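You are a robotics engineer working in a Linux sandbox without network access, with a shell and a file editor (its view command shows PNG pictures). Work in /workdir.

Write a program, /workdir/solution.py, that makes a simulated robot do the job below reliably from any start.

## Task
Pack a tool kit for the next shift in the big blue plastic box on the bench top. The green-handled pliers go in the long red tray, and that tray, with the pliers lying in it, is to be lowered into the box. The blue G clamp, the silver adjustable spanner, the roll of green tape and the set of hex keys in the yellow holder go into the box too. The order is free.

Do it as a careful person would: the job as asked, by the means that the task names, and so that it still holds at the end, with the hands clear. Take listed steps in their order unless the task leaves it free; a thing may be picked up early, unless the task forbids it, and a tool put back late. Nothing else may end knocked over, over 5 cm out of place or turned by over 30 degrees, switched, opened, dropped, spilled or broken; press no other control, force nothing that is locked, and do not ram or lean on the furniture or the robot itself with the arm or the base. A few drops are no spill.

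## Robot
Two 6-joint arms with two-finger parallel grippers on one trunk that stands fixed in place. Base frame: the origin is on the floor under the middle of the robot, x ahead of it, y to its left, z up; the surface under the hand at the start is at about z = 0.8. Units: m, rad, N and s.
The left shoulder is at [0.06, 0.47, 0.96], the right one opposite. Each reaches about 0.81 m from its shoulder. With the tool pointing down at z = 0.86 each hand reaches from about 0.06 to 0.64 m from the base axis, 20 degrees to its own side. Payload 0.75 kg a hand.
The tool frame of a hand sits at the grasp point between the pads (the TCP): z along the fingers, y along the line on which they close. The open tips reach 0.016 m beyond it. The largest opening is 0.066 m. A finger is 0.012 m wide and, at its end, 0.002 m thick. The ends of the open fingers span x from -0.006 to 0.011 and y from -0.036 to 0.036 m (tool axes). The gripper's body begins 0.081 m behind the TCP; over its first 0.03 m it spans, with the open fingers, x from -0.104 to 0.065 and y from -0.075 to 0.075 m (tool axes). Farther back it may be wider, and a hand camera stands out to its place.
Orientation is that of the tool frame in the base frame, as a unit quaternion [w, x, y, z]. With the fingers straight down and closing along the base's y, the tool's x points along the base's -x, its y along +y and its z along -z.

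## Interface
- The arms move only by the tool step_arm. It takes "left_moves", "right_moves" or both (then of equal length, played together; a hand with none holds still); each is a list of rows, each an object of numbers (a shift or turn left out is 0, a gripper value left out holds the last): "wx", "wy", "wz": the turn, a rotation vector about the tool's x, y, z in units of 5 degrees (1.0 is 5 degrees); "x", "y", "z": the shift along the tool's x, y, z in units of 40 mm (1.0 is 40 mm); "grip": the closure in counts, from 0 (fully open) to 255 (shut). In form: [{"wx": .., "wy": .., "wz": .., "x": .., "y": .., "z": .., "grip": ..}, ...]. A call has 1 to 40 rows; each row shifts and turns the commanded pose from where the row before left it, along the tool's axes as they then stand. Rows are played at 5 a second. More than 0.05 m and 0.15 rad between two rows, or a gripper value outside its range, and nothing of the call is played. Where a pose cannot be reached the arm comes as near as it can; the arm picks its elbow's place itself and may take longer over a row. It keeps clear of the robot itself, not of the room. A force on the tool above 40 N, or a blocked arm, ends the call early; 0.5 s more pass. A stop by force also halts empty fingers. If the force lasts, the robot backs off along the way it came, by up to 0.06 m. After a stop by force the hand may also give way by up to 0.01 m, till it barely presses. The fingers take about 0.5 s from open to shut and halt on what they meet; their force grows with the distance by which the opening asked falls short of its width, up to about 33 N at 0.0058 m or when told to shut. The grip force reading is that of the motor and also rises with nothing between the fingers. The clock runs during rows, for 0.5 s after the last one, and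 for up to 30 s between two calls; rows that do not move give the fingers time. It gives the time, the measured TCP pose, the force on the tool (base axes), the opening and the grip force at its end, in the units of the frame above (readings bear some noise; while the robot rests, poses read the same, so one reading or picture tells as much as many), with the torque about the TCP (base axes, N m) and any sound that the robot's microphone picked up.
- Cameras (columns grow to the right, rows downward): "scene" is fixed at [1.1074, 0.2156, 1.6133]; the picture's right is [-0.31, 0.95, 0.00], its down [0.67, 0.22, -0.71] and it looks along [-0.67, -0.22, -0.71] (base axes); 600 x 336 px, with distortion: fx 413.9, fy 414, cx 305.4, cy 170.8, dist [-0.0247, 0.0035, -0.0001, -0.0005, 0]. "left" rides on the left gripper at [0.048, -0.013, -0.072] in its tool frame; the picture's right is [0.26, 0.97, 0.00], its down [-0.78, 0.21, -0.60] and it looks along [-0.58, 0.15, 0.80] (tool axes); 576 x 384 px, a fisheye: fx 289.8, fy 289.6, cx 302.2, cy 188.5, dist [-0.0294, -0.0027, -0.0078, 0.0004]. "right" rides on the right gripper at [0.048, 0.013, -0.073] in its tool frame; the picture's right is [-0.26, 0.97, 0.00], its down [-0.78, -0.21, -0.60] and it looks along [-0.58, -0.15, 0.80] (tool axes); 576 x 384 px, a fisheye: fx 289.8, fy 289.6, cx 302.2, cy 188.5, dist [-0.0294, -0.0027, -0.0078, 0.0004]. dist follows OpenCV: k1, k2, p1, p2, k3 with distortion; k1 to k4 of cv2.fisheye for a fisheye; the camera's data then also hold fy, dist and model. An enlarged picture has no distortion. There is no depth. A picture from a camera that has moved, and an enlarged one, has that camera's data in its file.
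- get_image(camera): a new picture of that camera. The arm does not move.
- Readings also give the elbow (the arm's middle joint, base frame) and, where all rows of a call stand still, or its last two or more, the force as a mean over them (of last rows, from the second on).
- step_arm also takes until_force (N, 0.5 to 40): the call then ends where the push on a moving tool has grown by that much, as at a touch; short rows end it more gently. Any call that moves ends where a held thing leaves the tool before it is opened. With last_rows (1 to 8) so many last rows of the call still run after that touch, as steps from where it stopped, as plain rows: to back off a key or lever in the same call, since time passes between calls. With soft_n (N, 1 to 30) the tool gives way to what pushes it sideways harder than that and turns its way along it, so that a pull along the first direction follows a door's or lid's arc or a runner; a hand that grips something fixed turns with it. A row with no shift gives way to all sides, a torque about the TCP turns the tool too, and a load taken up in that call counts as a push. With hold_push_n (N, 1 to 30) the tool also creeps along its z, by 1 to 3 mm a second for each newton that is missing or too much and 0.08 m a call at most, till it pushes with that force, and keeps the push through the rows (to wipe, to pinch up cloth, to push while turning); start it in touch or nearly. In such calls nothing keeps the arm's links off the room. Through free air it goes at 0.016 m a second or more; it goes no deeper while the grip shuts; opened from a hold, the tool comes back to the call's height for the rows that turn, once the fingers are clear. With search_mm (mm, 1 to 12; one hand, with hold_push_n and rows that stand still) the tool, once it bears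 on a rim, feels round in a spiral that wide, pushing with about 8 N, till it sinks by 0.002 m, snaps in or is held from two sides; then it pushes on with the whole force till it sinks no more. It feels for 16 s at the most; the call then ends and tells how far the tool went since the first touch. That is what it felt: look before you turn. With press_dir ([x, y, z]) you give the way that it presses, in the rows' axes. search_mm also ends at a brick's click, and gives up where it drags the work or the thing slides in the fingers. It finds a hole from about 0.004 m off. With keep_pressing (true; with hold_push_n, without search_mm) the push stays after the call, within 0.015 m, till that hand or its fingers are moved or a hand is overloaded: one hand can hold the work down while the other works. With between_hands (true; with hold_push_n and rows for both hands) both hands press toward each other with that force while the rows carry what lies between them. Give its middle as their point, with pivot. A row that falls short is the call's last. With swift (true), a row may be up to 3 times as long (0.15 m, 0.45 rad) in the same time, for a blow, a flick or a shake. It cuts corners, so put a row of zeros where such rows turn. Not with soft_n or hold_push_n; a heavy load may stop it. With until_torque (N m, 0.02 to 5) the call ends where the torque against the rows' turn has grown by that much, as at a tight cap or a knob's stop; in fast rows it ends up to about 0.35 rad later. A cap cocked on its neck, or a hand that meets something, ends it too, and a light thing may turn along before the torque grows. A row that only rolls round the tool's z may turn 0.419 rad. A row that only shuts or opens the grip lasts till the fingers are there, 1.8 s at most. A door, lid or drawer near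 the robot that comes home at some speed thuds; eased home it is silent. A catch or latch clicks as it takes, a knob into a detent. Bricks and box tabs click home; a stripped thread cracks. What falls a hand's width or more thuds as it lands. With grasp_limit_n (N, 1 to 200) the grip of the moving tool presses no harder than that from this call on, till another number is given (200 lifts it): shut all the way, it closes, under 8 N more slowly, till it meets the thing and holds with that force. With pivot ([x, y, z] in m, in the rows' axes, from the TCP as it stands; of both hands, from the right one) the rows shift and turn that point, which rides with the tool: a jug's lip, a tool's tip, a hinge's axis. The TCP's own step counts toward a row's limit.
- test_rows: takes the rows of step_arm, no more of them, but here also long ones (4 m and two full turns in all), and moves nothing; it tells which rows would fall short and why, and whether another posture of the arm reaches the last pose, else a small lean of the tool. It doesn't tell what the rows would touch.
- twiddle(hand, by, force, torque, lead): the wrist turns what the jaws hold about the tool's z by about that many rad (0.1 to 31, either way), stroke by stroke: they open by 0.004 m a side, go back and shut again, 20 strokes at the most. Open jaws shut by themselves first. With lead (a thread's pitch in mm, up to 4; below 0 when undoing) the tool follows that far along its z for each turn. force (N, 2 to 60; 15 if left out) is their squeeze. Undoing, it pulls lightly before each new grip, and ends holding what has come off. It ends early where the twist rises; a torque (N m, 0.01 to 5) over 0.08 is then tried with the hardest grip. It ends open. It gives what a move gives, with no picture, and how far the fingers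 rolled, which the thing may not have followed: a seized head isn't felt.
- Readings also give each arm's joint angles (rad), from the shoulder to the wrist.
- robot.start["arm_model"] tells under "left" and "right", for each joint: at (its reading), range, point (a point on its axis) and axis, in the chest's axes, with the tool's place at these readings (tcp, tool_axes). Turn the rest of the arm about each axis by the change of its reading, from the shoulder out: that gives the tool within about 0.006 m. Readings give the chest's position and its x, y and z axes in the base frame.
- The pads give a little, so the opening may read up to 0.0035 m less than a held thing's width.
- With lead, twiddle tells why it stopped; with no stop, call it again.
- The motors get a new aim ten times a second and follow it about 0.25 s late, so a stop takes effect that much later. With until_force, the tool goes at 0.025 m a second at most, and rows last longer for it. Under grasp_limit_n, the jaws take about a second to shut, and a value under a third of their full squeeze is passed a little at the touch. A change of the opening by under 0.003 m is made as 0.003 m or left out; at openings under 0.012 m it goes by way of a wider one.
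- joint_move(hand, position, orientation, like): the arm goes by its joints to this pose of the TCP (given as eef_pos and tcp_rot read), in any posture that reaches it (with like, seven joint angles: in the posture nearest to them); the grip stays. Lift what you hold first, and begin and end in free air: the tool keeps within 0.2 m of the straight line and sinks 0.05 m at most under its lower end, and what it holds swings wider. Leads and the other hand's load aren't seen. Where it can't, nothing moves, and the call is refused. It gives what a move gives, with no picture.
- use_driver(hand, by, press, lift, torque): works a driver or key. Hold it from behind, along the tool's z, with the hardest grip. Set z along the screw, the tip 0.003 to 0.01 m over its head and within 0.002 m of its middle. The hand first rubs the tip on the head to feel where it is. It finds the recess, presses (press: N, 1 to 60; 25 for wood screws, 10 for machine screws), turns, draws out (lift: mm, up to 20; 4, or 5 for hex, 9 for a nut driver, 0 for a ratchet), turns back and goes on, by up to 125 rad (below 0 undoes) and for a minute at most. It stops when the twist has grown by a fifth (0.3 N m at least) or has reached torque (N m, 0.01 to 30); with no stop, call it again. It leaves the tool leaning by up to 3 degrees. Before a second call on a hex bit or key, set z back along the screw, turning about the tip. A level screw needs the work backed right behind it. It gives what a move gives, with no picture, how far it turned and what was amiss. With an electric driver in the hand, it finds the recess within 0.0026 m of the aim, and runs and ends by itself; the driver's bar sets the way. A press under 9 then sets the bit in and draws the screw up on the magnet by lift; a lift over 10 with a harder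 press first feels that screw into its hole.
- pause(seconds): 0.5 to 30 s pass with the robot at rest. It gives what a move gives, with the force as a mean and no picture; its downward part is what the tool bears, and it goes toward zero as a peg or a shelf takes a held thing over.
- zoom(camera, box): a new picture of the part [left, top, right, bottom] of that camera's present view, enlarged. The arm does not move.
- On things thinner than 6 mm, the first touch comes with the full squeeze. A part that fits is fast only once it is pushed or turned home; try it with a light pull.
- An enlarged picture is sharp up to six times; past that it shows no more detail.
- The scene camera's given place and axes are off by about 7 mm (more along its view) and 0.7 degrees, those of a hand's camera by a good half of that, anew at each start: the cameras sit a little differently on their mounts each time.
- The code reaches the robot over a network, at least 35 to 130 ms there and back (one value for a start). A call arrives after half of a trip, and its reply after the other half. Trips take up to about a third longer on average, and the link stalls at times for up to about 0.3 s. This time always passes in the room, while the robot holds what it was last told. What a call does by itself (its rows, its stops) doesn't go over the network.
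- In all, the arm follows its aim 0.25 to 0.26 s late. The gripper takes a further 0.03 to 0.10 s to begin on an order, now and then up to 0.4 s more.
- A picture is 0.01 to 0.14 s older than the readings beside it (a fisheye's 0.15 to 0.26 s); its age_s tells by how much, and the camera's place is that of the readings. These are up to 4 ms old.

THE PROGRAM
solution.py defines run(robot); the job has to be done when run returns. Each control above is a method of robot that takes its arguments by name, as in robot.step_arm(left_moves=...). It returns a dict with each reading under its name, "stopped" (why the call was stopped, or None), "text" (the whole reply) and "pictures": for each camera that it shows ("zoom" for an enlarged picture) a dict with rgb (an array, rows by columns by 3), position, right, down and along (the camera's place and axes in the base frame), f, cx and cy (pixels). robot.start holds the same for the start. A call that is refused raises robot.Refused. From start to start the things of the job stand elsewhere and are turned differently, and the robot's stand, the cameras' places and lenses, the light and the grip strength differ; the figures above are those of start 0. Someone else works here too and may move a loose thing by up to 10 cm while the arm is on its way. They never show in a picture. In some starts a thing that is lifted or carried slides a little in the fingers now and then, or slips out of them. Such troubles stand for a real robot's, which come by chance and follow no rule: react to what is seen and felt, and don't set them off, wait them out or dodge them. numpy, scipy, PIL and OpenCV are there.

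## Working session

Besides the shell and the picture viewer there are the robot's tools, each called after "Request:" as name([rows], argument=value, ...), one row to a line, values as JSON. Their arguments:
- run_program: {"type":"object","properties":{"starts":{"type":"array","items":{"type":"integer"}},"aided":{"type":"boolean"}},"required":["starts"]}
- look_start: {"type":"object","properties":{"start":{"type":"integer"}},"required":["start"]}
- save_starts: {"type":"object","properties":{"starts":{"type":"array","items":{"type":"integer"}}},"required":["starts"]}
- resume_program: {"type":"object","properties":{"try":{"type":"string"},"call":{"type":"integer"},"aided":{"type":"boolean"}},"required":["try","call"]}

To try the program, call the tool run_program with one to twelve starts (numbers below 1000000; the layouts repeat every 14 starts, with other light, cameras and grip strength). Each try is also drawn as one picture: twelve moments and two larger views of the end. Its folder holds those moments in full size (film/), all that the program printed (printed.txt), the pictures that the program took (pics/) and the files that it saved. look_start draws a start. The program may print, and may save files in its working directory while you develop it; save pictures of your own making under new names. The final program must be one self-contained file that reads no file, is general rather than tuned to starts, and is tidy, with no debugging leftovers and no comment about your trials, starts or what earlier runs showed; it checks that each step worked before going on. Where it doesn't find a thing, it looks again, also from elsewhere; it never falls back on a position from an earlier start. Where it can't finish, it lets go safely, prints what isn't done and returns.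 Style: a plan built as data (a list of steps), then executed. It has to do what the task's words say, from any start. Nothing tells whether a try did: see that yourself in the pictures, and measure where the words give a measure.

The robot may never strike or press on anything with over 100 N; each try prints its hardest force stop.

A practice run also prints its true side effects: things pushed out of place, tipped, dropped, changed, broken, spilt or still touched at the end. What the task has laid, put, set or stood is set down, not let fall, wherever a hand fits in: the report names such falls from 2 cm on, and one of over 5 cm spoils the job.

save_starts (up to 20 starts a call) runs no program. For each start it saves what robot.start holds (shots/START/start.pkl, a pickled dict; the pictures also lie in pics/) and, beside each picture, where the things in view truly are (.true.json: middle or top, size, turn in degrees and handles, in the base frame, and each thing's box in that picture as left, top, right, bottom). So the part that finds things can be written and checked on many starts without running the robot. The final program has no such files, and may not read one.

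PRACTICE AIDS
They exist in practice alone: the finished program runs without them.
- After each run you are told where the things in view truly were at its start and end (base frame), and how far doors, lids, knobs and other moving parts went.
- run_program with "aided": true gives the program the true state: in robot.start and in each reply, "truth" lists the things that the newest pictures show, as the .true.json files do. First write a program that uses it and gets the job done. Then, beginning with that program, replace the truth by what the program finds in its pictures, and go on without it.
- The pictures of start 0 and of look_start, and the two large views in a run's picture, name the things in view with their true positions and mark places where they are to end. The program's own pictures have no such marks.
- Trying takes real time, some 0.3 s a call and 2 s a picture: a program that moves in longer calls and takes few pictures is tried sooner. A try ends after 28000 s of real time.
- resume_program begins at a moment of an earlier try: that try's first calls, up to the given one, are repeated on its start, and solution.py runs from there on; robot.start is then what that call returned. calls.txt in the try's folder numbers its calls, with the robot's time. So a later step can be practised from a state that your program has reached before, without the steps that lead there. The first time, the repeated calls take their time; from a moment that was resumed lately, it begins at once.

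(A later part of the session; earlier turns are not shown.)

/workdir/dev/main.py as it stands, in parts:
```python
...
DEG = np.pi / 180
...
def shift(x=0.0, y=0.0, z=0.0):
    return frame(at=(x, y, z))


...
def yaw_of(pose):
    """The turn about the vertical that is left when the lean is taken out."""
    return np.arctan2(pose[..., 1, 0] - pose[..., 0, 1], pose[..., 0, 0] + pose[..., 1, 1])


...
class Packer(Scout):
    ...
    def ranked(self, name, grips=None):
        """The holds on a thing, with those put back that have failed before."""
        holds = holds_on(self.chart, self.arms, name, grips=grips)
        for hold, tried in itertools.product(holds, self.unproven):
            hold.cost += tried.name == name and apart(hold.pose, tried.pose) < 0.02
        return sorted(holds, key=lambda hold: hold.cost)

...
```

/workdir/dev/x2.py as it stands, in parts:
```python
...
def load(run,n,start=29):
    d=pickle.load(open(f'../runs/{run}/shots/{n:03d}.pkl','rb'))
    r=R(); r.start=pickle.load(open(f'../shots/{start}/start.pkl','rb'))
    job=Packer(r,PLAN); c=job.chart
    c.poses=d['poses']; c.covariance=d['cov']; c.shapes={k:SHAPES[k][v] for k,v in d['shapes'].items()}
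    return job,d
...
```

```bash
cd /workdir/dev; sed -n 270,545p p3.py
```

```text
            if not shown or chart.shapes[name] is not hold.shape or apart(goal(), planned) > 0.025:
                raise Trouble(f"the {name} did not show where expected")
            if not np.isfinite(clearance_cost(chart, chart.poses[name], points, {name}, -0.003)):
                raise Trouble(f"there is no room for the hand at the {name}")

        planned = goal()
        self.unproven.append(hold)
        arm.fingers(grip.opening)
        self.travel(arm, self.hover(arm, planned))
        self.overview()
        self.refresh(self.hand_shot(arm))
        check(True)
        arm.settle(self.hover(arm, goal()), 6 * MM, 1)
        if arm.lower(shift(z=0.04) @ goal()) > 0.015:
            raise Trouble(f"something is in the way of the {name}")
        check(name in self.refresh(self.hand_shot(arm), name))
        arm.settle(shift(z=0.03) @ goal(), 2 * MM, 3)
        if arm.lower(shift(z=0.003) @ goal()) > 0.011:
            raise Trouble(f"the fingers came down on the {name}")

    def grasp(self, hold):
        """Shut the fingers on a thing, with their tips just over what it lies on."""
        arm, name, grip, chart = hold.arm, hold.name, hold.grip, self.chart
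        self.approach(hold)
        if arm.touching():
            arm.go(shift(z=0.003) @ arm.pose, 0.01)
        if grip.snug < grip.opening - 0.003:
            arm.fingers(grip.snug)
        arm.feel_floor(shift(z=-grip.tip_height) @ chart.poses[name] @ hold.pose)
        arm.go(chart.poses[name] @ hold.pose, 0.01)
        arm.settle(chart.poses[name] @ hold.pose, 2 * MM, 2)
        arm.fingers(0)
        width = arm.read("width")
        if not max(grip.width - 0.009, 0.3 * grip.width) < width < grip.width + 0.009:
            arm.fingers(max(grip.opening, width + 0.004))
            raise Trouble(f"the fingers missed the {name}")
        lying = chart.poses[name]
        contents = {other: (chart.shapes[other], inv(lying) @ chart.poses[other]) for other in chart.contents(name)}
        taken = replace(hold, shape=hold.shape.shut or hold.shape, pose=inv(lying) @ arm.pose)
        arm.load = Load(taken, taken.pose, width, lying, contents)
        for other in (name, *contents):
            chart.forget(other)
        self.made = {step for step in self.made if name not in (step.thing, step.carrying)}

    def pick(self, hold):
        arm = hold.arm
        self.grasp(hold)
        arm.go(shift(z=0.04) @ arm.pose, pace=0.008)
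        arm.load.weight = np.clip(arm.burden(1), 0, 7)
        self.hand_shot(arm)

    def lift(self, arm):
        """Raise the load to the height of its way, and make sure that it is not sliding out of the fingers."""
        load = arm.load
        self.rise(arm)
        self.hand_shot(arm)
        narrowed = arm.read("width") < min(load.width, load.hold.grip.width) - 0.0025
        if narrowed and not self.chart.within(load.origin, "box"):
            raise Trouble(f"the {load.hold.name} began to slide out of the fingers")

    def lay(self, arm, step, later):
        """Bring the load down until it rests in the step's holder."""
        chart, load, holder = self.chart, arm.load, step.holder
        holds = load.holds()
        hold, seat = self.choose(step, holds, later)
        planned = chart.poses[holder] @ seat

        def goal():
            return chart.poses[holder] @ seat @ load.holds()[holds.index(hold)].pose

        def look(shown=frozenset()):
            shown = shown | self.refresh(self.hand_shot(arm), None if holder in shown else holder)
            if holder not in shown:
                shown = self.refresh(self.scene_shot(around(planned, 0.25)), holder)
            if holder not in shown or apart(chart.poses[holder] @ seat, planned) > 0.02:
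                raise Blocked(f"the {holder} did not show where expected")

        reach = REACH if chart.within(planned, "box") else EASY_REACH
        load.low = load.low and self.clear_below(arm, goal())
        self.travel(arm, self.hover(arm, goal(), reach))
        look(self.overview() & {"box"})
        arm.settle(self.hover(arm, goal(), reach), 5 * MM, 2)
        heights, tolerance, pile = ((0.05,), 4 * MM, 0.025) if holder == "box" else ((0.055, 0.035), 1.3 * MM, 0)
        for height in heights:
            if arm.lower(shift(z=height) @ goal()) > 0.015:
                raise Blocked(f"something is in the way into the {holder}")
            look({"box"})
            arm.settle(at_height(goal(), arm.pose[2, 3]), tolerance)
        arm.lower(shift(z=-0.002) @ goal())
        self.hand_shot(arm)
        inside = chart.fits(load.hold.shape, arm.pose @ inv(load.pose), holder, proud=0.045)
        if not inside or arm.pose[2, 3] > goal()[2, 3] + pile + 0.015:
            raise Blocked(f"the {step.thing} did not come down in the {holder}")

    def release(self, arm, gap):
        """Let go of the load and draw the fingers out; gives the things that a look then shows."""
        rest, opening = arm.pose, arm.read("width") + gap
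        height = (rest @ inv(arm.load.pose))[2, 3]
        arm.fingers(opening)
        if arm.read("width") < min(opening, FULL_OPENING) - 0.0015:
            arm.fingers(arm.read("width") - 0.001)          # or they would jam between the tray's walls
        self.unproven.pop()
        name = arm.unload(JUST_LAID)
        laid = self.chart.poses[name]
        for tries_left in (2, 1, 0):
            shown = self.draw_out(arm, rest, name, max(height, laid[2, 3]))
            if shown or not tries_left:
                break
            arm.lower(rest)
            arm.go(shift(z=-0.004) @ arm.pose, pace=0.01)   # this frees a fingertip that has caught on an edge
            if tries_left == 1:
                arm.fingers(opening + 0.008)
            self.chart.put(name, self.chart.shapes[name], laid, JUST_LAID)
        self.withdraw(arm)
        return shown

    def draw_out(self, arm, rest, name, height):
        """Raise the open fingers; gives what a look then shows, provided that the thing has stayed at its height."""
        for rise in (0.016, 0.04):
            arm.go(shift(z=rise) @ rest, pace=0.008)
            if arm.burden(1) > HANGING:
                return set()
        shown = self.refresh(self.hand_shot(arm), name)
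        return shown if name in shown and self.chart.poses[name][2, 3] < height + 0.024 else set()

    def put(self, arm, lying):
        """Lower the load to a pose below it and leave it there."""
        arm.lower(shift(z=-0.002) @ lying @ arm.load.holds()[1].pose)
        self.release(arm, 0.005)

    def withdraw(self, arm):
        self.rise(arm)
        if arm.read("width") < FULL_OPENING - 0.004:
            arm.fingers(FULL_OPENING)

    def carry(self, hold, lying):
        self.pick(hold)
        hold.arm.go(shift(z=0.04) @ lying @ hold.pose, pace=0.01)
        self.put(hold.arm, lying)

    def slide(self, hold, lying):
        """Draw a thing over the bench to a pose, with the shut fingertips bearing lightly on it."""
        arm = hold.arm
        self.approach(hold)
        arm.feel_floor(self.chart.poses[hold.name] @ hold.pose)
        arm.wipe(shift(z=-0.006) @ lying @ hold.pose)
        self.chart.put(hold.name, hold.shape, lying, LEVEL)
        self.withdraw(arm)

    def make_room(self, name):
        """If a thing lies too near the box for the hand to work there, move it a little way off; tells if it did."""
        chart, pose = self.chart, self.chart.poses[name]
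        if chart.within(pose, "box") or room_beside(chart, self.nearest_arm(pose[:3, 3]), name, pose) > ROOM:
            return False
        for move, grips, lift in ((self.carry, None, 0.04), (self.slide, touches(chart.shapes[name]), 0)):
            holds = self.ranked(name, grips)
            choice = holds and place_aside(chart, holds, lift)
            if choice:
                move(*choice)
                return True
        return False

    def squeeze(self, name):
        """Shut a thing that lies open, where it lies."""
        hold = self.holds(name)[0]
        self.grasp(hold)
        self.inspect([name], self.release(hold.arm, 0.012))
        if self.chart.shapes[name].shut:
            raise Trouble(f"the {name} did not stay shut")

    def perform(self, step):
        """Make a step, and look whether it holds."""
        chart, things = self.chart, [name for name in (step.thing, step.carrying) if name]
        self.inspect(["box", step.holder] + things, {"box"} & chart.shapes.keys())
        if self.done(step):
            return
        if step.holder == "tray" and self.make_room("tray"):
            self.inspect([step.holder] + things)
        if self.hampered(step) and self.make_room(step.thing):
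            self.inspect(things)
        if chart.shapes[step.thing].shut:
            self.squeeze(step.thing)
        if not self.ready(step):
            raise Trouble(f"the {step.thing} does not hold the {step.carrying}")
        later, holds = self.later_places(step), self.holds(step.thing)
        hold, seat = self.choose(step, firm(holds) or holds, later)
        arm = hold.arm
        self.pick(hold)
        arm.load.low = step.holder == "tray" and self.clear_below(arm, chart.poses["tray"] @ seat @ hold.pose)
        self.lift(arm)
        for tries_left in (2, 1, 0):
            try:
                self.lay(arm, step, later)
                break
            except Blocked:
                arm.load.low = False
                if not tries_left:
                    raise
                self.rise(arm)
        self.made.add(step)
        self.inspect(things, self.release(arm, GAPS[step.holder]))
        if not self.done(step):
            raise Trouble(f"the {step.thing} did not stay in the {step.holder}")

    def put_back(self, arm):
        self.travel(arm, self.hover(arm, arm.load.origin @ arm.load.hold.pose))
        self.put(arm, arm.load.origin)

    def put_down(self, arm):
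        self.put(arm, at_height(arm.pose @ inv(arm.load.holds()[1].pose), BENCH))

    def recover(self):
        """Leave the hands empty, open and up; a load goes back to where it was taken."""
        for arm in self.arms:
            for way in (self.put_back, self.put_down):
                with suppress(Trouble):
                    if arm.load:
                        way(arm)
            with suppress(Trouble):
                self.withdraw(arm)

    def review(self):
        """With the hands out of the way, see whether the steps that were made still hold."""
        self.go_home()
        shown = self.overview() if "box" in self.chart.shapes else set()
        self.inspect(["box"] + [step.thing for step in self.plan if step in self.made], shown)


# ---------------------------------------------------------------- the plan

@dataclass(frozen=True)
class Step:
    """Lay a thing in a holder, with another thing lying in it if one is named."""
    thing: str
    holder: str
    carrying: str = None


PLAN = [
    Step("pliers", "tray"),
    Step("tray", "box", carrying="pliers"),
    Step("spanner", "box"),
    Step("clamp", "box"),
    Step("hex keys", "box"),
    Step("tape", "box"),
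]
ROUNDS, TRIES = 3, 3        # passes through the plan, and tries of a step in each


def run(robot):
    packer = Packer(robot, PLAN)

    def attempt(action, *arguments):
        try:
            action(*arguments)
        except Trouble as trouble:
            print(f"Trouble: {trouble}.")
            packer.recover()

    attempt(packer.survey)
    for _ in range(ROUNDS):
        for step in PLAN:
            for _ in range(TRIES):
                if not packer.done(step) and packer.ready(step):
                    attempt(packer.perform, step)
        attempt(packer.review)
        if all(map(packer.done, PLAN)):
            break
    attempt(packer.go_home)
    undone = [f"the {step.thing} into the {step.holder}" for step in PLAN if not packer.done(step)]
    print(f"Not done: {', '.join(undone)}." if undone else "The kit is packed.")
```

```bash
cd /workdir/dev; cat y5.py; cat resume.py; cat x2.py; ls /workdir; ls /workdir/runs | tail -30; cat devlog.py
```

```text
from x2 import *
import time,glob
for run,name,start in (('038_start106','spanner',8),('038_start99','hex keys',1)):
    n=len(glob.glob(f'../runs/{run}/shots/*.pkl')); n=int(sorted(glob.glob(f'../runs/{run}/shots/*.pkl'))[-1][-7:-4])
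    job,d=load(run,n,start); c=job.chart; t=time.process_time()
    hs=job.ranked(name,touches(c.shapes[name])); print(name,len(hs),'%.1fs'%(time.process_time()-t))
    def show(h):
        P=c.poses[name]@h.pose; y=yaw_of(P); print('  ',h.arm.side,'c%.1f'%h.cost,'spot',h.grip.x,'yaw %.0f'%np.degrees(y),np.degrees(untwist(frame(turn([0,0,-y])@P[:3,:3]))[3:5]),'gap %.0f'%(1000*BOX.distance(apply(inv(c.poses['box'])@P,hand_points(0)))),'L %.0f'%(1000*norm(h.arm.span(h.arm.as_read(P)))))
    for h in hs[:4]: show(h)
    if hs:
        r=place_aside(c,hs,0); print('%.1fs'%(time.process_time()-t))
        if r: show(r[0]); print(c.poses[name][:2,3]*1000,r[1][:2,3]*1000); c.poses[name]=r[1]; print([(round(h.cost,1),h.grip.firm) for h in job.ranked(name)[:2]])
"""Rebuild a Packer at a moment of an earlier try (hands empty)."""
import pickle,glob,numpy as np
import main as M, devlog
from main import *
def rebuild(robot,run,view,start,made=()):
    class R:
        Refused=robot.Refused
        def __getattr__(s,k): return getattr(robot,k)
    r=R(); r.start=pickle.load(open(f'/workdir/shots/{start}/start.pkl','rb'))
    devlog.install(robot)
    job=Packer(r,PLAN); job.link.call('pause',seconds=.5)
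    for f in sorted(glob.glob(f'/workdir/runs/{run}/shots/*.pkl')):
        if int(f[-7:-4])>view: break
        d=pickle.load(open(f,'rb'))
        for a in job.arms:
            if a.side==d['sensor']: a.mount=d['mount']; job.whites[a.side]=d['white']
    job.chart.poses=d['poses']; job.chart.covariance=d['cov']; job.chart.shapes={n:SHAPES[n][k] for n,k in d['shapes'].items()}
    job.made={s for s in PLAN if s.thing in made}
    return job
import pickle,sys
from main import *
np.set_printoptions(suppress=True,precision=1,linewidth=200)
class R: pass
def load(run,n,start=29):
    d=pickle.load(open(f'../runs/{run}/shots/{n:03d}.pkl','rb'))
    r=R(); r.start=pickle.load(open(f'../shots/{start}/start.pkl','rb'))
    job=Packer(r,PLAN); c=job.chart
    c.poses=d['poses']; c.covariance=d['cov']; c.shapes={k:SHAPES[k][v] for k,v in d['shapes'].items()}
    return job,d
if __name__=='__main__':
    job,d=load('029_start29',76); c=job.chart
    print('box',c.poses['box'][:3,3],np.degrees(yaw_of(c.poses['box'])))
    for arm in job.arms:
        hs=holds_on(c,[arm],'clamp'); print(arm.side,len(hs))
        for h in hs[:5]: print('  ',round(h.cost,1),h.grip.firm,h.pose[:3,3]*1000,np.degrees(untwist(h.pose)[3:]),arm.duty(arm.as_read(c.poses['clamp']@h.pose),5))
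        for ign in (['box'],['spanner']):
            hs=holds_on(c,[arm],'clamp',ign); print('  ignoring',ign,len(hs),[round(h.cost,1) for h in hs[:3]],hs[0].grip.firm if hs else None)
dev
pics
runs
shots
solution.py
start0
032_start103
034_start60
035_start60
036_start60
037_start72
037_start73
037_start75
037_start76
037_start77
037_start78
037_start79
037_start81
037_start82
037_start83
037_start84
037_start85
038_start102
038_start104
038_start105
038_start106
038_start107
038_start108
038_start109
038_start110
038_start111
038_start112
038_start98
038_start99
040_start106
041_start106
"""Development harness: logs what main.py does, with overlays, and compares with the truth when aided."""
import sys,time,os,pickle,traceback
import numpy as np, cv2
import main as M
from numpy.linalg import inv,norm
np.set_printoptions(suppress=True,linewidth=200,precision=1)
NAMES={'parts tote':'box','pin tray':'tray','pliers':'pliers','g clamp':'clamp','adjustable spanner':'spanner','insulating tape':'tape','hex key set':'hex keys','oil bottle':'bottle'}
S=dict(n=0,truth={},t=0,views=[],job=None,calls=0)
F=None
def log(*a):
    print(f"[{S['t']:6.1f}]",*a,file=F,flush=True)
def p6(T):
    yaw=M.yaw_of(T); lean=M.untwist(M.frame(M.turn([0,0,-yaw])@T[:3,:3]))[3:5]
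    return '(%.1f %.1f %.1f | %.1f %.1f yaw %.1f)'%(*(T[:3,3]*1000),*np.degrees(lean),np.degrees(yaw))
def wrap(obj,name,after=None,before=None):
    f=getattr(obj,name)
    def g(*a,**k):
        if before: before(*a,**k)
        r=f(*a,**k)
        if after: after(r,*a,**k)
        return r
    setattr(obj,name,g)
def flush():
    for v in S['views']:
        cv2.imwrite(f'ov/{v.number:03d}.jpg',v.draw,[cv2.IMWRITE_JPEG_QUALITY,88])
    S['views']=S['views'][-6:]
def draw(view,colour,contour,m,label,col):
    if not hasattr(view,'draw'): return
    eye=inv(m.pose)[:3,3]; pts,ways=contour(eye,max(.003,5*norm(eye)/view.f))
    uv=view.pixels(M.apply(m.pose,pts))
    for u in uv:
        if np.isfinite(u).all() and abs(u).max()<2000: cv2.circle(view.draw,(int(round(u[0])),int(round(u[1]))),1,col,-1)
    c=np.clip(np.median(uv,0),[0,12],[480,370]); cv2.putText(view.draw,label,(int(c[0]),int(c[1])),0,.4,col,1)
def install(robot):
    global F
    F=open('log.txt','w'); os.makedirs('ov',exist_ok=True); os.makedirs('shots',exist_ok=True)
    def truth(r):
        for t in r.get('truth') or []:
            if t['name'] in NAMES: S['truth'][NAMES[t['name']]]=t
    truth(robot.start)
    def view_init(r,v,pic,*a,**k):
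        v.number=S['n']; S['n']+=1; v.draw=np.ascontiguousarray(pic['rgb'][...,::-1]); S['views'].append(v)
        cv2.putText(v.draw,str(v.number),(4,16),0,.6,(0,255,255),2)
    wrap(M.View,'__init__',view_init)
    def called(r,link,control,**k):
        S['t']=r.get('t',S['t']); truth(r); S['calls']+=1
        if control=='step_arm':
            for side in M.SIDES:
                rows=k.get(side+'_moves')
                if rows:
                    o={a:b for a,b in k.items() if 'moves' not in a}
                    S['line']=f"   #{S['calls']} {side[0]}{len(rows)} F {np.array(r[side+'_contact_force']).round().astype(int)} w {r[side+'_width']*1000:.1f}"+(' STOP '+r['stopped'].replace('the force on the tool changed by as much as was asked; the commanded pose now lies on the row','').replace("'s line, as far along as the tool got",'guard') if r['stopped'] else '')
                    if 'grip' in rows[0]: log(S['line'],'grip %.0f'%rows[0]['grip'],'gf %.1f'%r[side+'_gripper_force'])
            extra=[l for l in r['text'].split('\n') if l and not l.startswith(('t:','left_','right_','chest','left joints','right joints'))]
            extra=[l for l in extra if 'as was asked' not in l and 'stops so far' not in l and 'passed its limit' not in l and 'hardest press' not in l]
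            if extra: log('   TEXT',extra)
    wrap(M.Link,'call',called)
    def moved(r,arm,goal,*a,**k):
        poses=[goal]
        d=M.untwist(inv(poses[-1])@arm.pose)
        log(S['line'],f"-> {p6(poses[-1])} miss {(arm.pose[:3,3]-poses[-1][:3,3])*1000} {np.degrees(norm(d[3:])):.1f} L{1000*norm(arm.span(arm.reading)):.0f} b{arm.burden(-1):.1f}/{arm.burden(1):.1f}"+(f" D{100*arm.duty(arm.reading,M.WEIGHTS[arm.load.hold.name]):.0f}" if arm.load else ''))
    wrap(M.Arm,'move',moved)
    fit=M.fit
    def fit2(view,colour,contour,*a,**k):
        m=fit(view,colour,contour,*a,**k); S['last']=(view,colour,contour,m); return m
    M.fit=fit2
    def err(chart,name):
        t=S['truth'].get(name)
        if not t: return ''
        P=chart.poses[name]; c=P[:3,3]+(P[:3,1]*-.0075 if name=='pliers' else 0); per=chart.shapes[name].period
        return 'err %s yaw %.1f'%((c-[*t['centre'][:2],t['foot_top_z'][0]])*1000,np.degrees(M.wrap(M.yaw_of(P)-np.radians(t['yaw']),per)) if per else 0)
    def tracked(r,chart,shot,name):
        m=r[0]
        if m.in_view>.1:
            draw(*S['last'][:3],m,f'{name} {m.support:.2f}',(0,255,0) if r[1] else (0,0,255))
            log(f"  v{shot.view.number} {shot.sensor} track {name} {m.support:.2f}/{m.in_view:.2f} {'ok' if r[1] else 'FAIL'} {p6(chart.poses[name])} {err(chart,name)}")
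    wrap(M.Map,'track',tracked)
    def sought(r,chart,shot,name,area):
        log(f"  v{shot.view.number} {shot.sensor} seek {name}",[f'{m.support:.2f}/{m.in_view:.2f}@{((chart.camera(shot)@m.pose)[:2,3]*1000).round()}' for s,m in r[:3]])
        for s,m in r[:1]: draw(shot.view,s.colour,s.contour,m,f'{name}? {m.score:.2f}',(255,0,255))
    wrap(M.Map,'seek',sought)
    wrap(M.Map,'adopt',lambda r,chart,shot,name,*a:log(f"  v{shot.view.number} adopt {name} {p6(chart.poses[name])} {err(chart,name)}"))
    def shot_done(r,job,*a,**k):
        if r is None: return
        v=r.view; e=cv2.Canny((v.blind*255).astype(np.uint8),50,100)>0; v.draw[e]=(255,255,0)
        loads={a.side:(a.load.hold.name,a.load.pose,M.SHAPES[a.load.hold.name].index(a.load.hold.shape),a.read('width')) for a in job.arms if a.load}
        pickle.dump(dict(pic=v.picture,white=v.white,blind=np.packbits(v.blind>0),sensor=r.sensor,anchor=r.anchor,mount=r.mount,poses=job.chart.poses,cov=job.chart.covariance,shapes={n:M.SHAPES[n].index(s) for n,s in job.chart.shapes.items()},loads=loads,truth=dict(S['truth']),widths={a.side:a.read('width') for a in job.arms}),open(f'shots/{v.number:03d}.pkl','wb'))
        flush()
    wrap(M.Scout,'hand_shot',shot_done); wrap(M.Scout,'scene_shot',shot_done)
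    def loaded(m,job,arm,view):
        draw(*S['last'][:3],m,f'held {m.support:.2f}',(0,255,255))
        log(f"  v{view.number} held {m.support:.2f}/{m.in_view:.2f} in hand {p6(inv(arm.load.pose))} world {p6(arm.pose@inv(arm.load.pose))}")
    wrap(M.Scout,'measure_load',loaded)
    wrap(M.Packer,'approach',before=lambda job,h:log(f"PICK {h.name} {h.arm.side} cost {h.cost:.2f} hand {p6(h.pose)} armerr {np.degrees(M.untwist(job.chart.poses[h.arm.side])[3:])} {job.chart.poses[h.arm.side][:3,3]*1000}"))
    wrap(M.Arm,'feel_floor',lambda r,arm,pose:log('  FLOOR dz %.1f b %.1f'%(1000*(arm.chart.poses[arm.side][2,3]-S['z']),arm.burden(-1))),before=lambda arm,pose:S.update(z=arm.chart.poses[arm.side][2,3]))
    wrap(M.Packer,'lay',before=lambda job,*a:log("LAY"))
    wrap(M.Packer,'choose',lambda r,job,step,holds,later:log("CHOSE",step.thing,holds.index(r[0]),p6(r[1]),'L %.0f'%(1000*norm(r[0].arm.span(r[0].arm.as_read(M.shift(z=.14)@job.chart.poses[step.holder]@r[1]@r[0].pose))))))
    wrap(M,'place_aside',lambda r,chart,holds,lift:log('ASIDE',holds[0].name,lift,r and p6(r[1])))
    wrap(M.Packer,'review',before=lambda job:log("REVIEW"))
    wrap(M.Scout,'find',before=lambda job,n:log("FIND",n,'cpu %.0f'%time.process_time()))
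    wrap(M.Trouble,'__init__',before=lambda t,*a:log("TROUBLE",*a))
def run(robot):
    install(robot)
    try: M.run(robot)
    except Exception:
        traceback.print_exc(); log(traceback.format_exc())
    flush(); log('END cpu %.0f calls %d views %d'%(time.process_time(),S['calls'],S['n']))
```

```bash
cd /workdir/dev; cat y4.py; python y4.py 20 2>&1 | tail -60; python - <<'E'
import json,glob
for s in range(14):
    f=glob.glob(f'/workdir/shots/{s}/**/*scene*.true.json',recursive=True)
    d=json.load(open(f[0]))
    d=d if isinstance(d,list) else d.get('things',d)
    print(s,' '.join('%s(%d,%d,%d)'%(t['name'].split()[0][:6],t['centre'][0]*1000,t['centre'][1]*1000,t.get('yaw',0)) for t in d))
E
```

```text
import glob,re,pickle,sys,os
import numpy as np
# what happened after each slip
for d in sorted(glob.glob('/workdir/runs/*_start*')):
    if int(os.path.basename(d)[:3])<int(sys.argv[1]) or not os.path.exists(d+'/log.txt'): continue
    L=open(d+'/log.txt').read().split('\n'); tg=None
    for i,l in enumerate(L):
        if 'grip 255' in l: tg=float(l[1:7])
        m=re.search(r'TROUBLE the (.*) (slipped|began)',l)
        if not m: continue
        name=m.group(1)
        mv=[x for x in L[:i] if ' -> ' in x][-1]; g=[float(v) for v in re.search(r'-> \((\S+) (\S+) (\S+)',mv).groups()]; miss=[float(v) for v in re.search(r'miss \[(.*?)\]',mv).group(1).split()]
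        vs=[int(re.search(r' v(\d+) ',x).group(1)) for x in L[i:] if re.search(r' v\d+ .*(track|adopt) '+name,x)][:1]
        vb=[int(re.search(r' v(\d+) ',x).group(1)) for x in L[:i] if re.search(r' v\d+ .*(track|adopt) '+name,x)][-1:]
        try:
            t=pickle.load(open(f'{d}/shots/{vs[0]:03d}.pkl','rb'))['truth'][name]; t0=pickle.load(open(f'{d}/shots/{vb[0]:03d}.pkl','rb'))['truth'][name]
        except Exception as e: continue
        print(os.path.basename(d)[1:].replace('_start',':'),name,m.group(2),'dt %.1f'%(float(l[1:7])-tg),'z %.0f'%(g[2]+miss[2]),'moved %.0f'%(1000*np.linalg.norm(np.subtract(t['centre'],t0['centre']))),'tilt',t['tilt'],'z',t['centre'][2])
20:11 clamp slipped dt 6.1 z 858 moved 16 tilt 0 z 0.813
20:13 clamp slipped dt 36.8 z 896 moved 296 tilt 0 z 0.817
20:8 clamp slipped dt 7.0 z 850 moved 8 tilt 0 z 0.813
20:9 spanner slipped dt 7.6 z 856 moved 6 tilt 0 z 0.808
21:13 clamp slipped dt 11.2 z 1010 moved 124 tilt 98 z 0.89
21:15 pliers slipped dt 2.2 z 818 moved 3 tilt 1 z 0.808
21:15 hex keys slipped dt 7.0 z 860 moved 55 tilt 0 z 0.814
21:17 clamp slipped dt 2.4 z 822 moved 9 tilt 0 z 0.813
21:18 clamp slipped dt 8.5 z 981 moved 74 tilt 1 z 0.812
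21:22 clamp slipped dt 11.3 z 1014 moved 142 tilt 101 z 0.89
21:24 hex keys slipped dt 2.3 z 825 moved 8 tilt 0 z 0.814
27:29 clamp slipped dt 5.6 z 861 moved 5 tilt 0 z 0.813
27:29 clamp slipped dt 6.0 z 852 moved 6 tilt 0 z 0.813
27:32 clamp slipped dt 5.4 z 855 moved 21 tilt 0 z 0.813
27:36 tape slipped dt 2.9 z 820 moved 66 tilt 0 z 0.809
28:29 clamp slipped dt 5.6 z 851 moved 10 tilt 0 z 0.813
29:29 clamp slipped dt 11.9 z 978 moved 219 tilt 159 z 0.823
29:35 pliers slipped dt 5.5 z 865 moved 18 tilt 1 z 0.808
30:57 pliers slipped dt 5.8 z 858 moved 90 tilt 179 z 0.808
30:57 hex keys slipped dt 2.7 z 830 moved 9 tilt 0 z 0.814
30:58 tray slipped dt 1.9 z 821 moved 2 tilt 0 z 0.812
30:58 spanner slipped dt 6.1 z 861 moved 12 tilt 0 z 0.808
30:60 clamp slipped dt 2.4 z 820 moved 1 tilt 0 z 0.813
30:66 hex keys slipped dt 5.4 z 862 moved 38 tilt 0 z 0.814
31:66 tray slipped dt 5.8 z 858 moved 29 tilt 0 z 0.812
31:66 tray slipped dt 2.2 z 818 moved 2 tilt 0 z 0.812
37:75 clamp slipped dt 5.3 z 858 moved 23 tilt 0 z 0.813
37:77 pliers slipped dt 2.7 z 819 moved 8 tilt 1 z 0.808
37:77 clamp slipped dt 2.3 z 820 moved 3 tilt 0 z 0.813
38:102 spanner slipped dt 2.2 z 818 moved 9 tilt 0 z 0.808
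38:106 spanner slipped dt 13.6 z 978 moved 233 tilt 0 z 0.808
38:99 pliers slipped dt 6.3 z 857 moved 71 tilt 179 z 0.808
0 pliers(380,388,123) pin(538,212,-174) parts(440,-50,-90) g(415,-331,5) adjust(464,-450,-170) insula(660,-322,139) hex(601,332,-39)
1 pliers(316,437,178) pin(404,348,-8) parts(442,67,-1) g(447,-216,-6) adjust(461,-373,157) insula(702,-161,83) hex(675,278,3)
2 pliers(349,450,26) pin(456,314,7) parts(480,0,-90) g(453,-276,-24) adjust(402,-443,-26) insula(622,-382,-172) hex(664,295,106)
3 pliers(453,512,-101) pin(419,267,175) parts(439,11,-83) g(476,-253,174) adjust(482,-469,-8) insula(684,-221,-117) hex(695,325,-23)
4 pliers(422,413,179) pin(458,309,4) parts(505,50,-90) g(349,-182,-7) adjust(390,-395,16) insula(740,-279,-41) hex(684,315,28)
5 pliers(443,501,-109) pin(377,279,-10) parts(440,28,-90) g(330,-222,6) adjust(372,-429,-20) insula(637,-207,-144) hex(584,317,-167)
6 pliers(458,446,-95) pin(430,231,-8) parts(497,0,-90) g(400,-261,27) adjust(455,-399,-179) insula(660,-356,-31) hex(680,307,-63)
7 pliers(338,546,-38) pin(375,329,-2) parts(444,50,-90) g(315,-223,-159) adjust(548,-347,-16) insula(665,-242,-80) hex(594,370,-47)
8 pliers(401,509,180) pin(435,329,-91) parts(450,-10,-99) g(547,-285,157) adjust(541,-437,177) insula(754,-375,-129) hex(650,380,-34)
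9 pliers(317,561,-177) pin(497,328,-177) parts(358,57,178) g(357,-261,-179) adjust(315,-371,179) insula(612,-100,-167) hex(526,421,-27) oil(720,182,-90)
10 pliers(373,433,167) pin(435,293,-179) parts(490,50,-90) g(408,-197,10) adjust(376,-387,-32) insula(652,-157,179) hex(689,270,-3)
11 pliers(379,430,58) pin(383,212,-169) parts(408,-106,-84) g(389,-356,4) adjust(420,-477,0) insula(718,-353,-175) hex(648,149,104)
12 pliers(498,403,31) pin(447,264,-166) parts(440,-19,-90) g(400,-309,0) adjust(405,-411,6) insula(660,-343,72) hex(631,296,-112)
13 pliers(521,412,128) pin(519,273,1) parts(473,1,4) g(481,-287,-173) adjust(398,-418,-164) insula(704,-208,44) hex(722,328,-6)
```

```bash
cd /workdir/dev; cat > y6.py <<'E'
from x2 import *
import time,glob
for run,name,start in (('038_start106','spanner',8),('038_start99','hex keys',1)):
    n=int(sorted(glob.glob(f'../runs/{run}/shots/*.pkl'))[-1][-7:-4])
    job,d=load(run,n,start); c=job.chart; B=c.poses['box']
    print(name,c.poses[name][:3,3]*1000,np.degrees(yaw_of(c.poses[name])),'box',B[:3,3]*1000,np.degrees(yaw_of(B)), 'rel',(inv(B)@c.poses[name])[:3,3]*1000)
    for dist in (.04,.08):
      for a in range(0,360,45):
        c.poses['box']=shift(dist*np.cos(a*DEG),dist*np.sin(a*DEG))@B
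        hs=job.ranked(name); print(dist,a,len(hs),[(round(h.cost,1),h.grip.firm) for h in hs[:2]])
E
python y6.py
```

```text
spanner [ 496.8 -209.1  799.8] -179.13987275487395 box [449.3 -10.2 800.8] 80.80907536372231 rel [-188.8  -78.7   -0.7]
0.04 0 0 []
0.04 45 7 [(np.float64(6.5), False), (np.float64(7.3), False)]
0.04 90 26 [(np.float64(4.9), True), (np.float64(5.4), False)]
0.04 135 0 []
0.04 180 0 []
0.04 225 0 []
0.04 270 0 []
0.04 315 0 []
0.08 0 0 []
0.08 45 58 [(np.float64(0.4), True), (np.float64(0.4), True)]
0.08 90 61 [(np.float64(0.0), True), (np.float64(0.0), True)]
0.08 135 36 [(np.float64(2.1), True), (np.float64(2.2), True)]
0.08 180 0 []
0.08 225 0 []
0.08 270 0 []
0.08 315 0 []
hex keys [667.  225.5 800.1] 176.64016329338975 box [442.8  71.2 800.5] -0.3077229989343381 rel [223.3 155.6  -0.6]
0.04 0 0 []
0.04 45 0 []
0.04 90 0 []
0.04 135 42 [(np.float64(13.7), True), (np.float64(15.2), True)]
0.04 180 94 [(np.float64(12.8), True), (np.float64(13.1), True)]
0.04 225 54 [(np.float64(13.8), True), (np.float64(15.3), True)]
0.04 270 2 [(np.float64(41.7), False), (np.float64(53.9), False)]
0.04 315 0 []
0.08 0 0 []
0.08 45 0 []
0.08 90 0 []
0.08 135 189 [(np.float64(5.1), True), (np.float64(5.9), True)]
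0.08 180 392 [(np.float64(3.2), True), (np.float64(3.4), True)]
0.08 225 260 [(np.float64(5.1), True), (np.float64(5.8), True)]
0.08 270 42 [(np.float64(18.6), True), (np.float64(18.8), True)]
0.08 315 0 []
```

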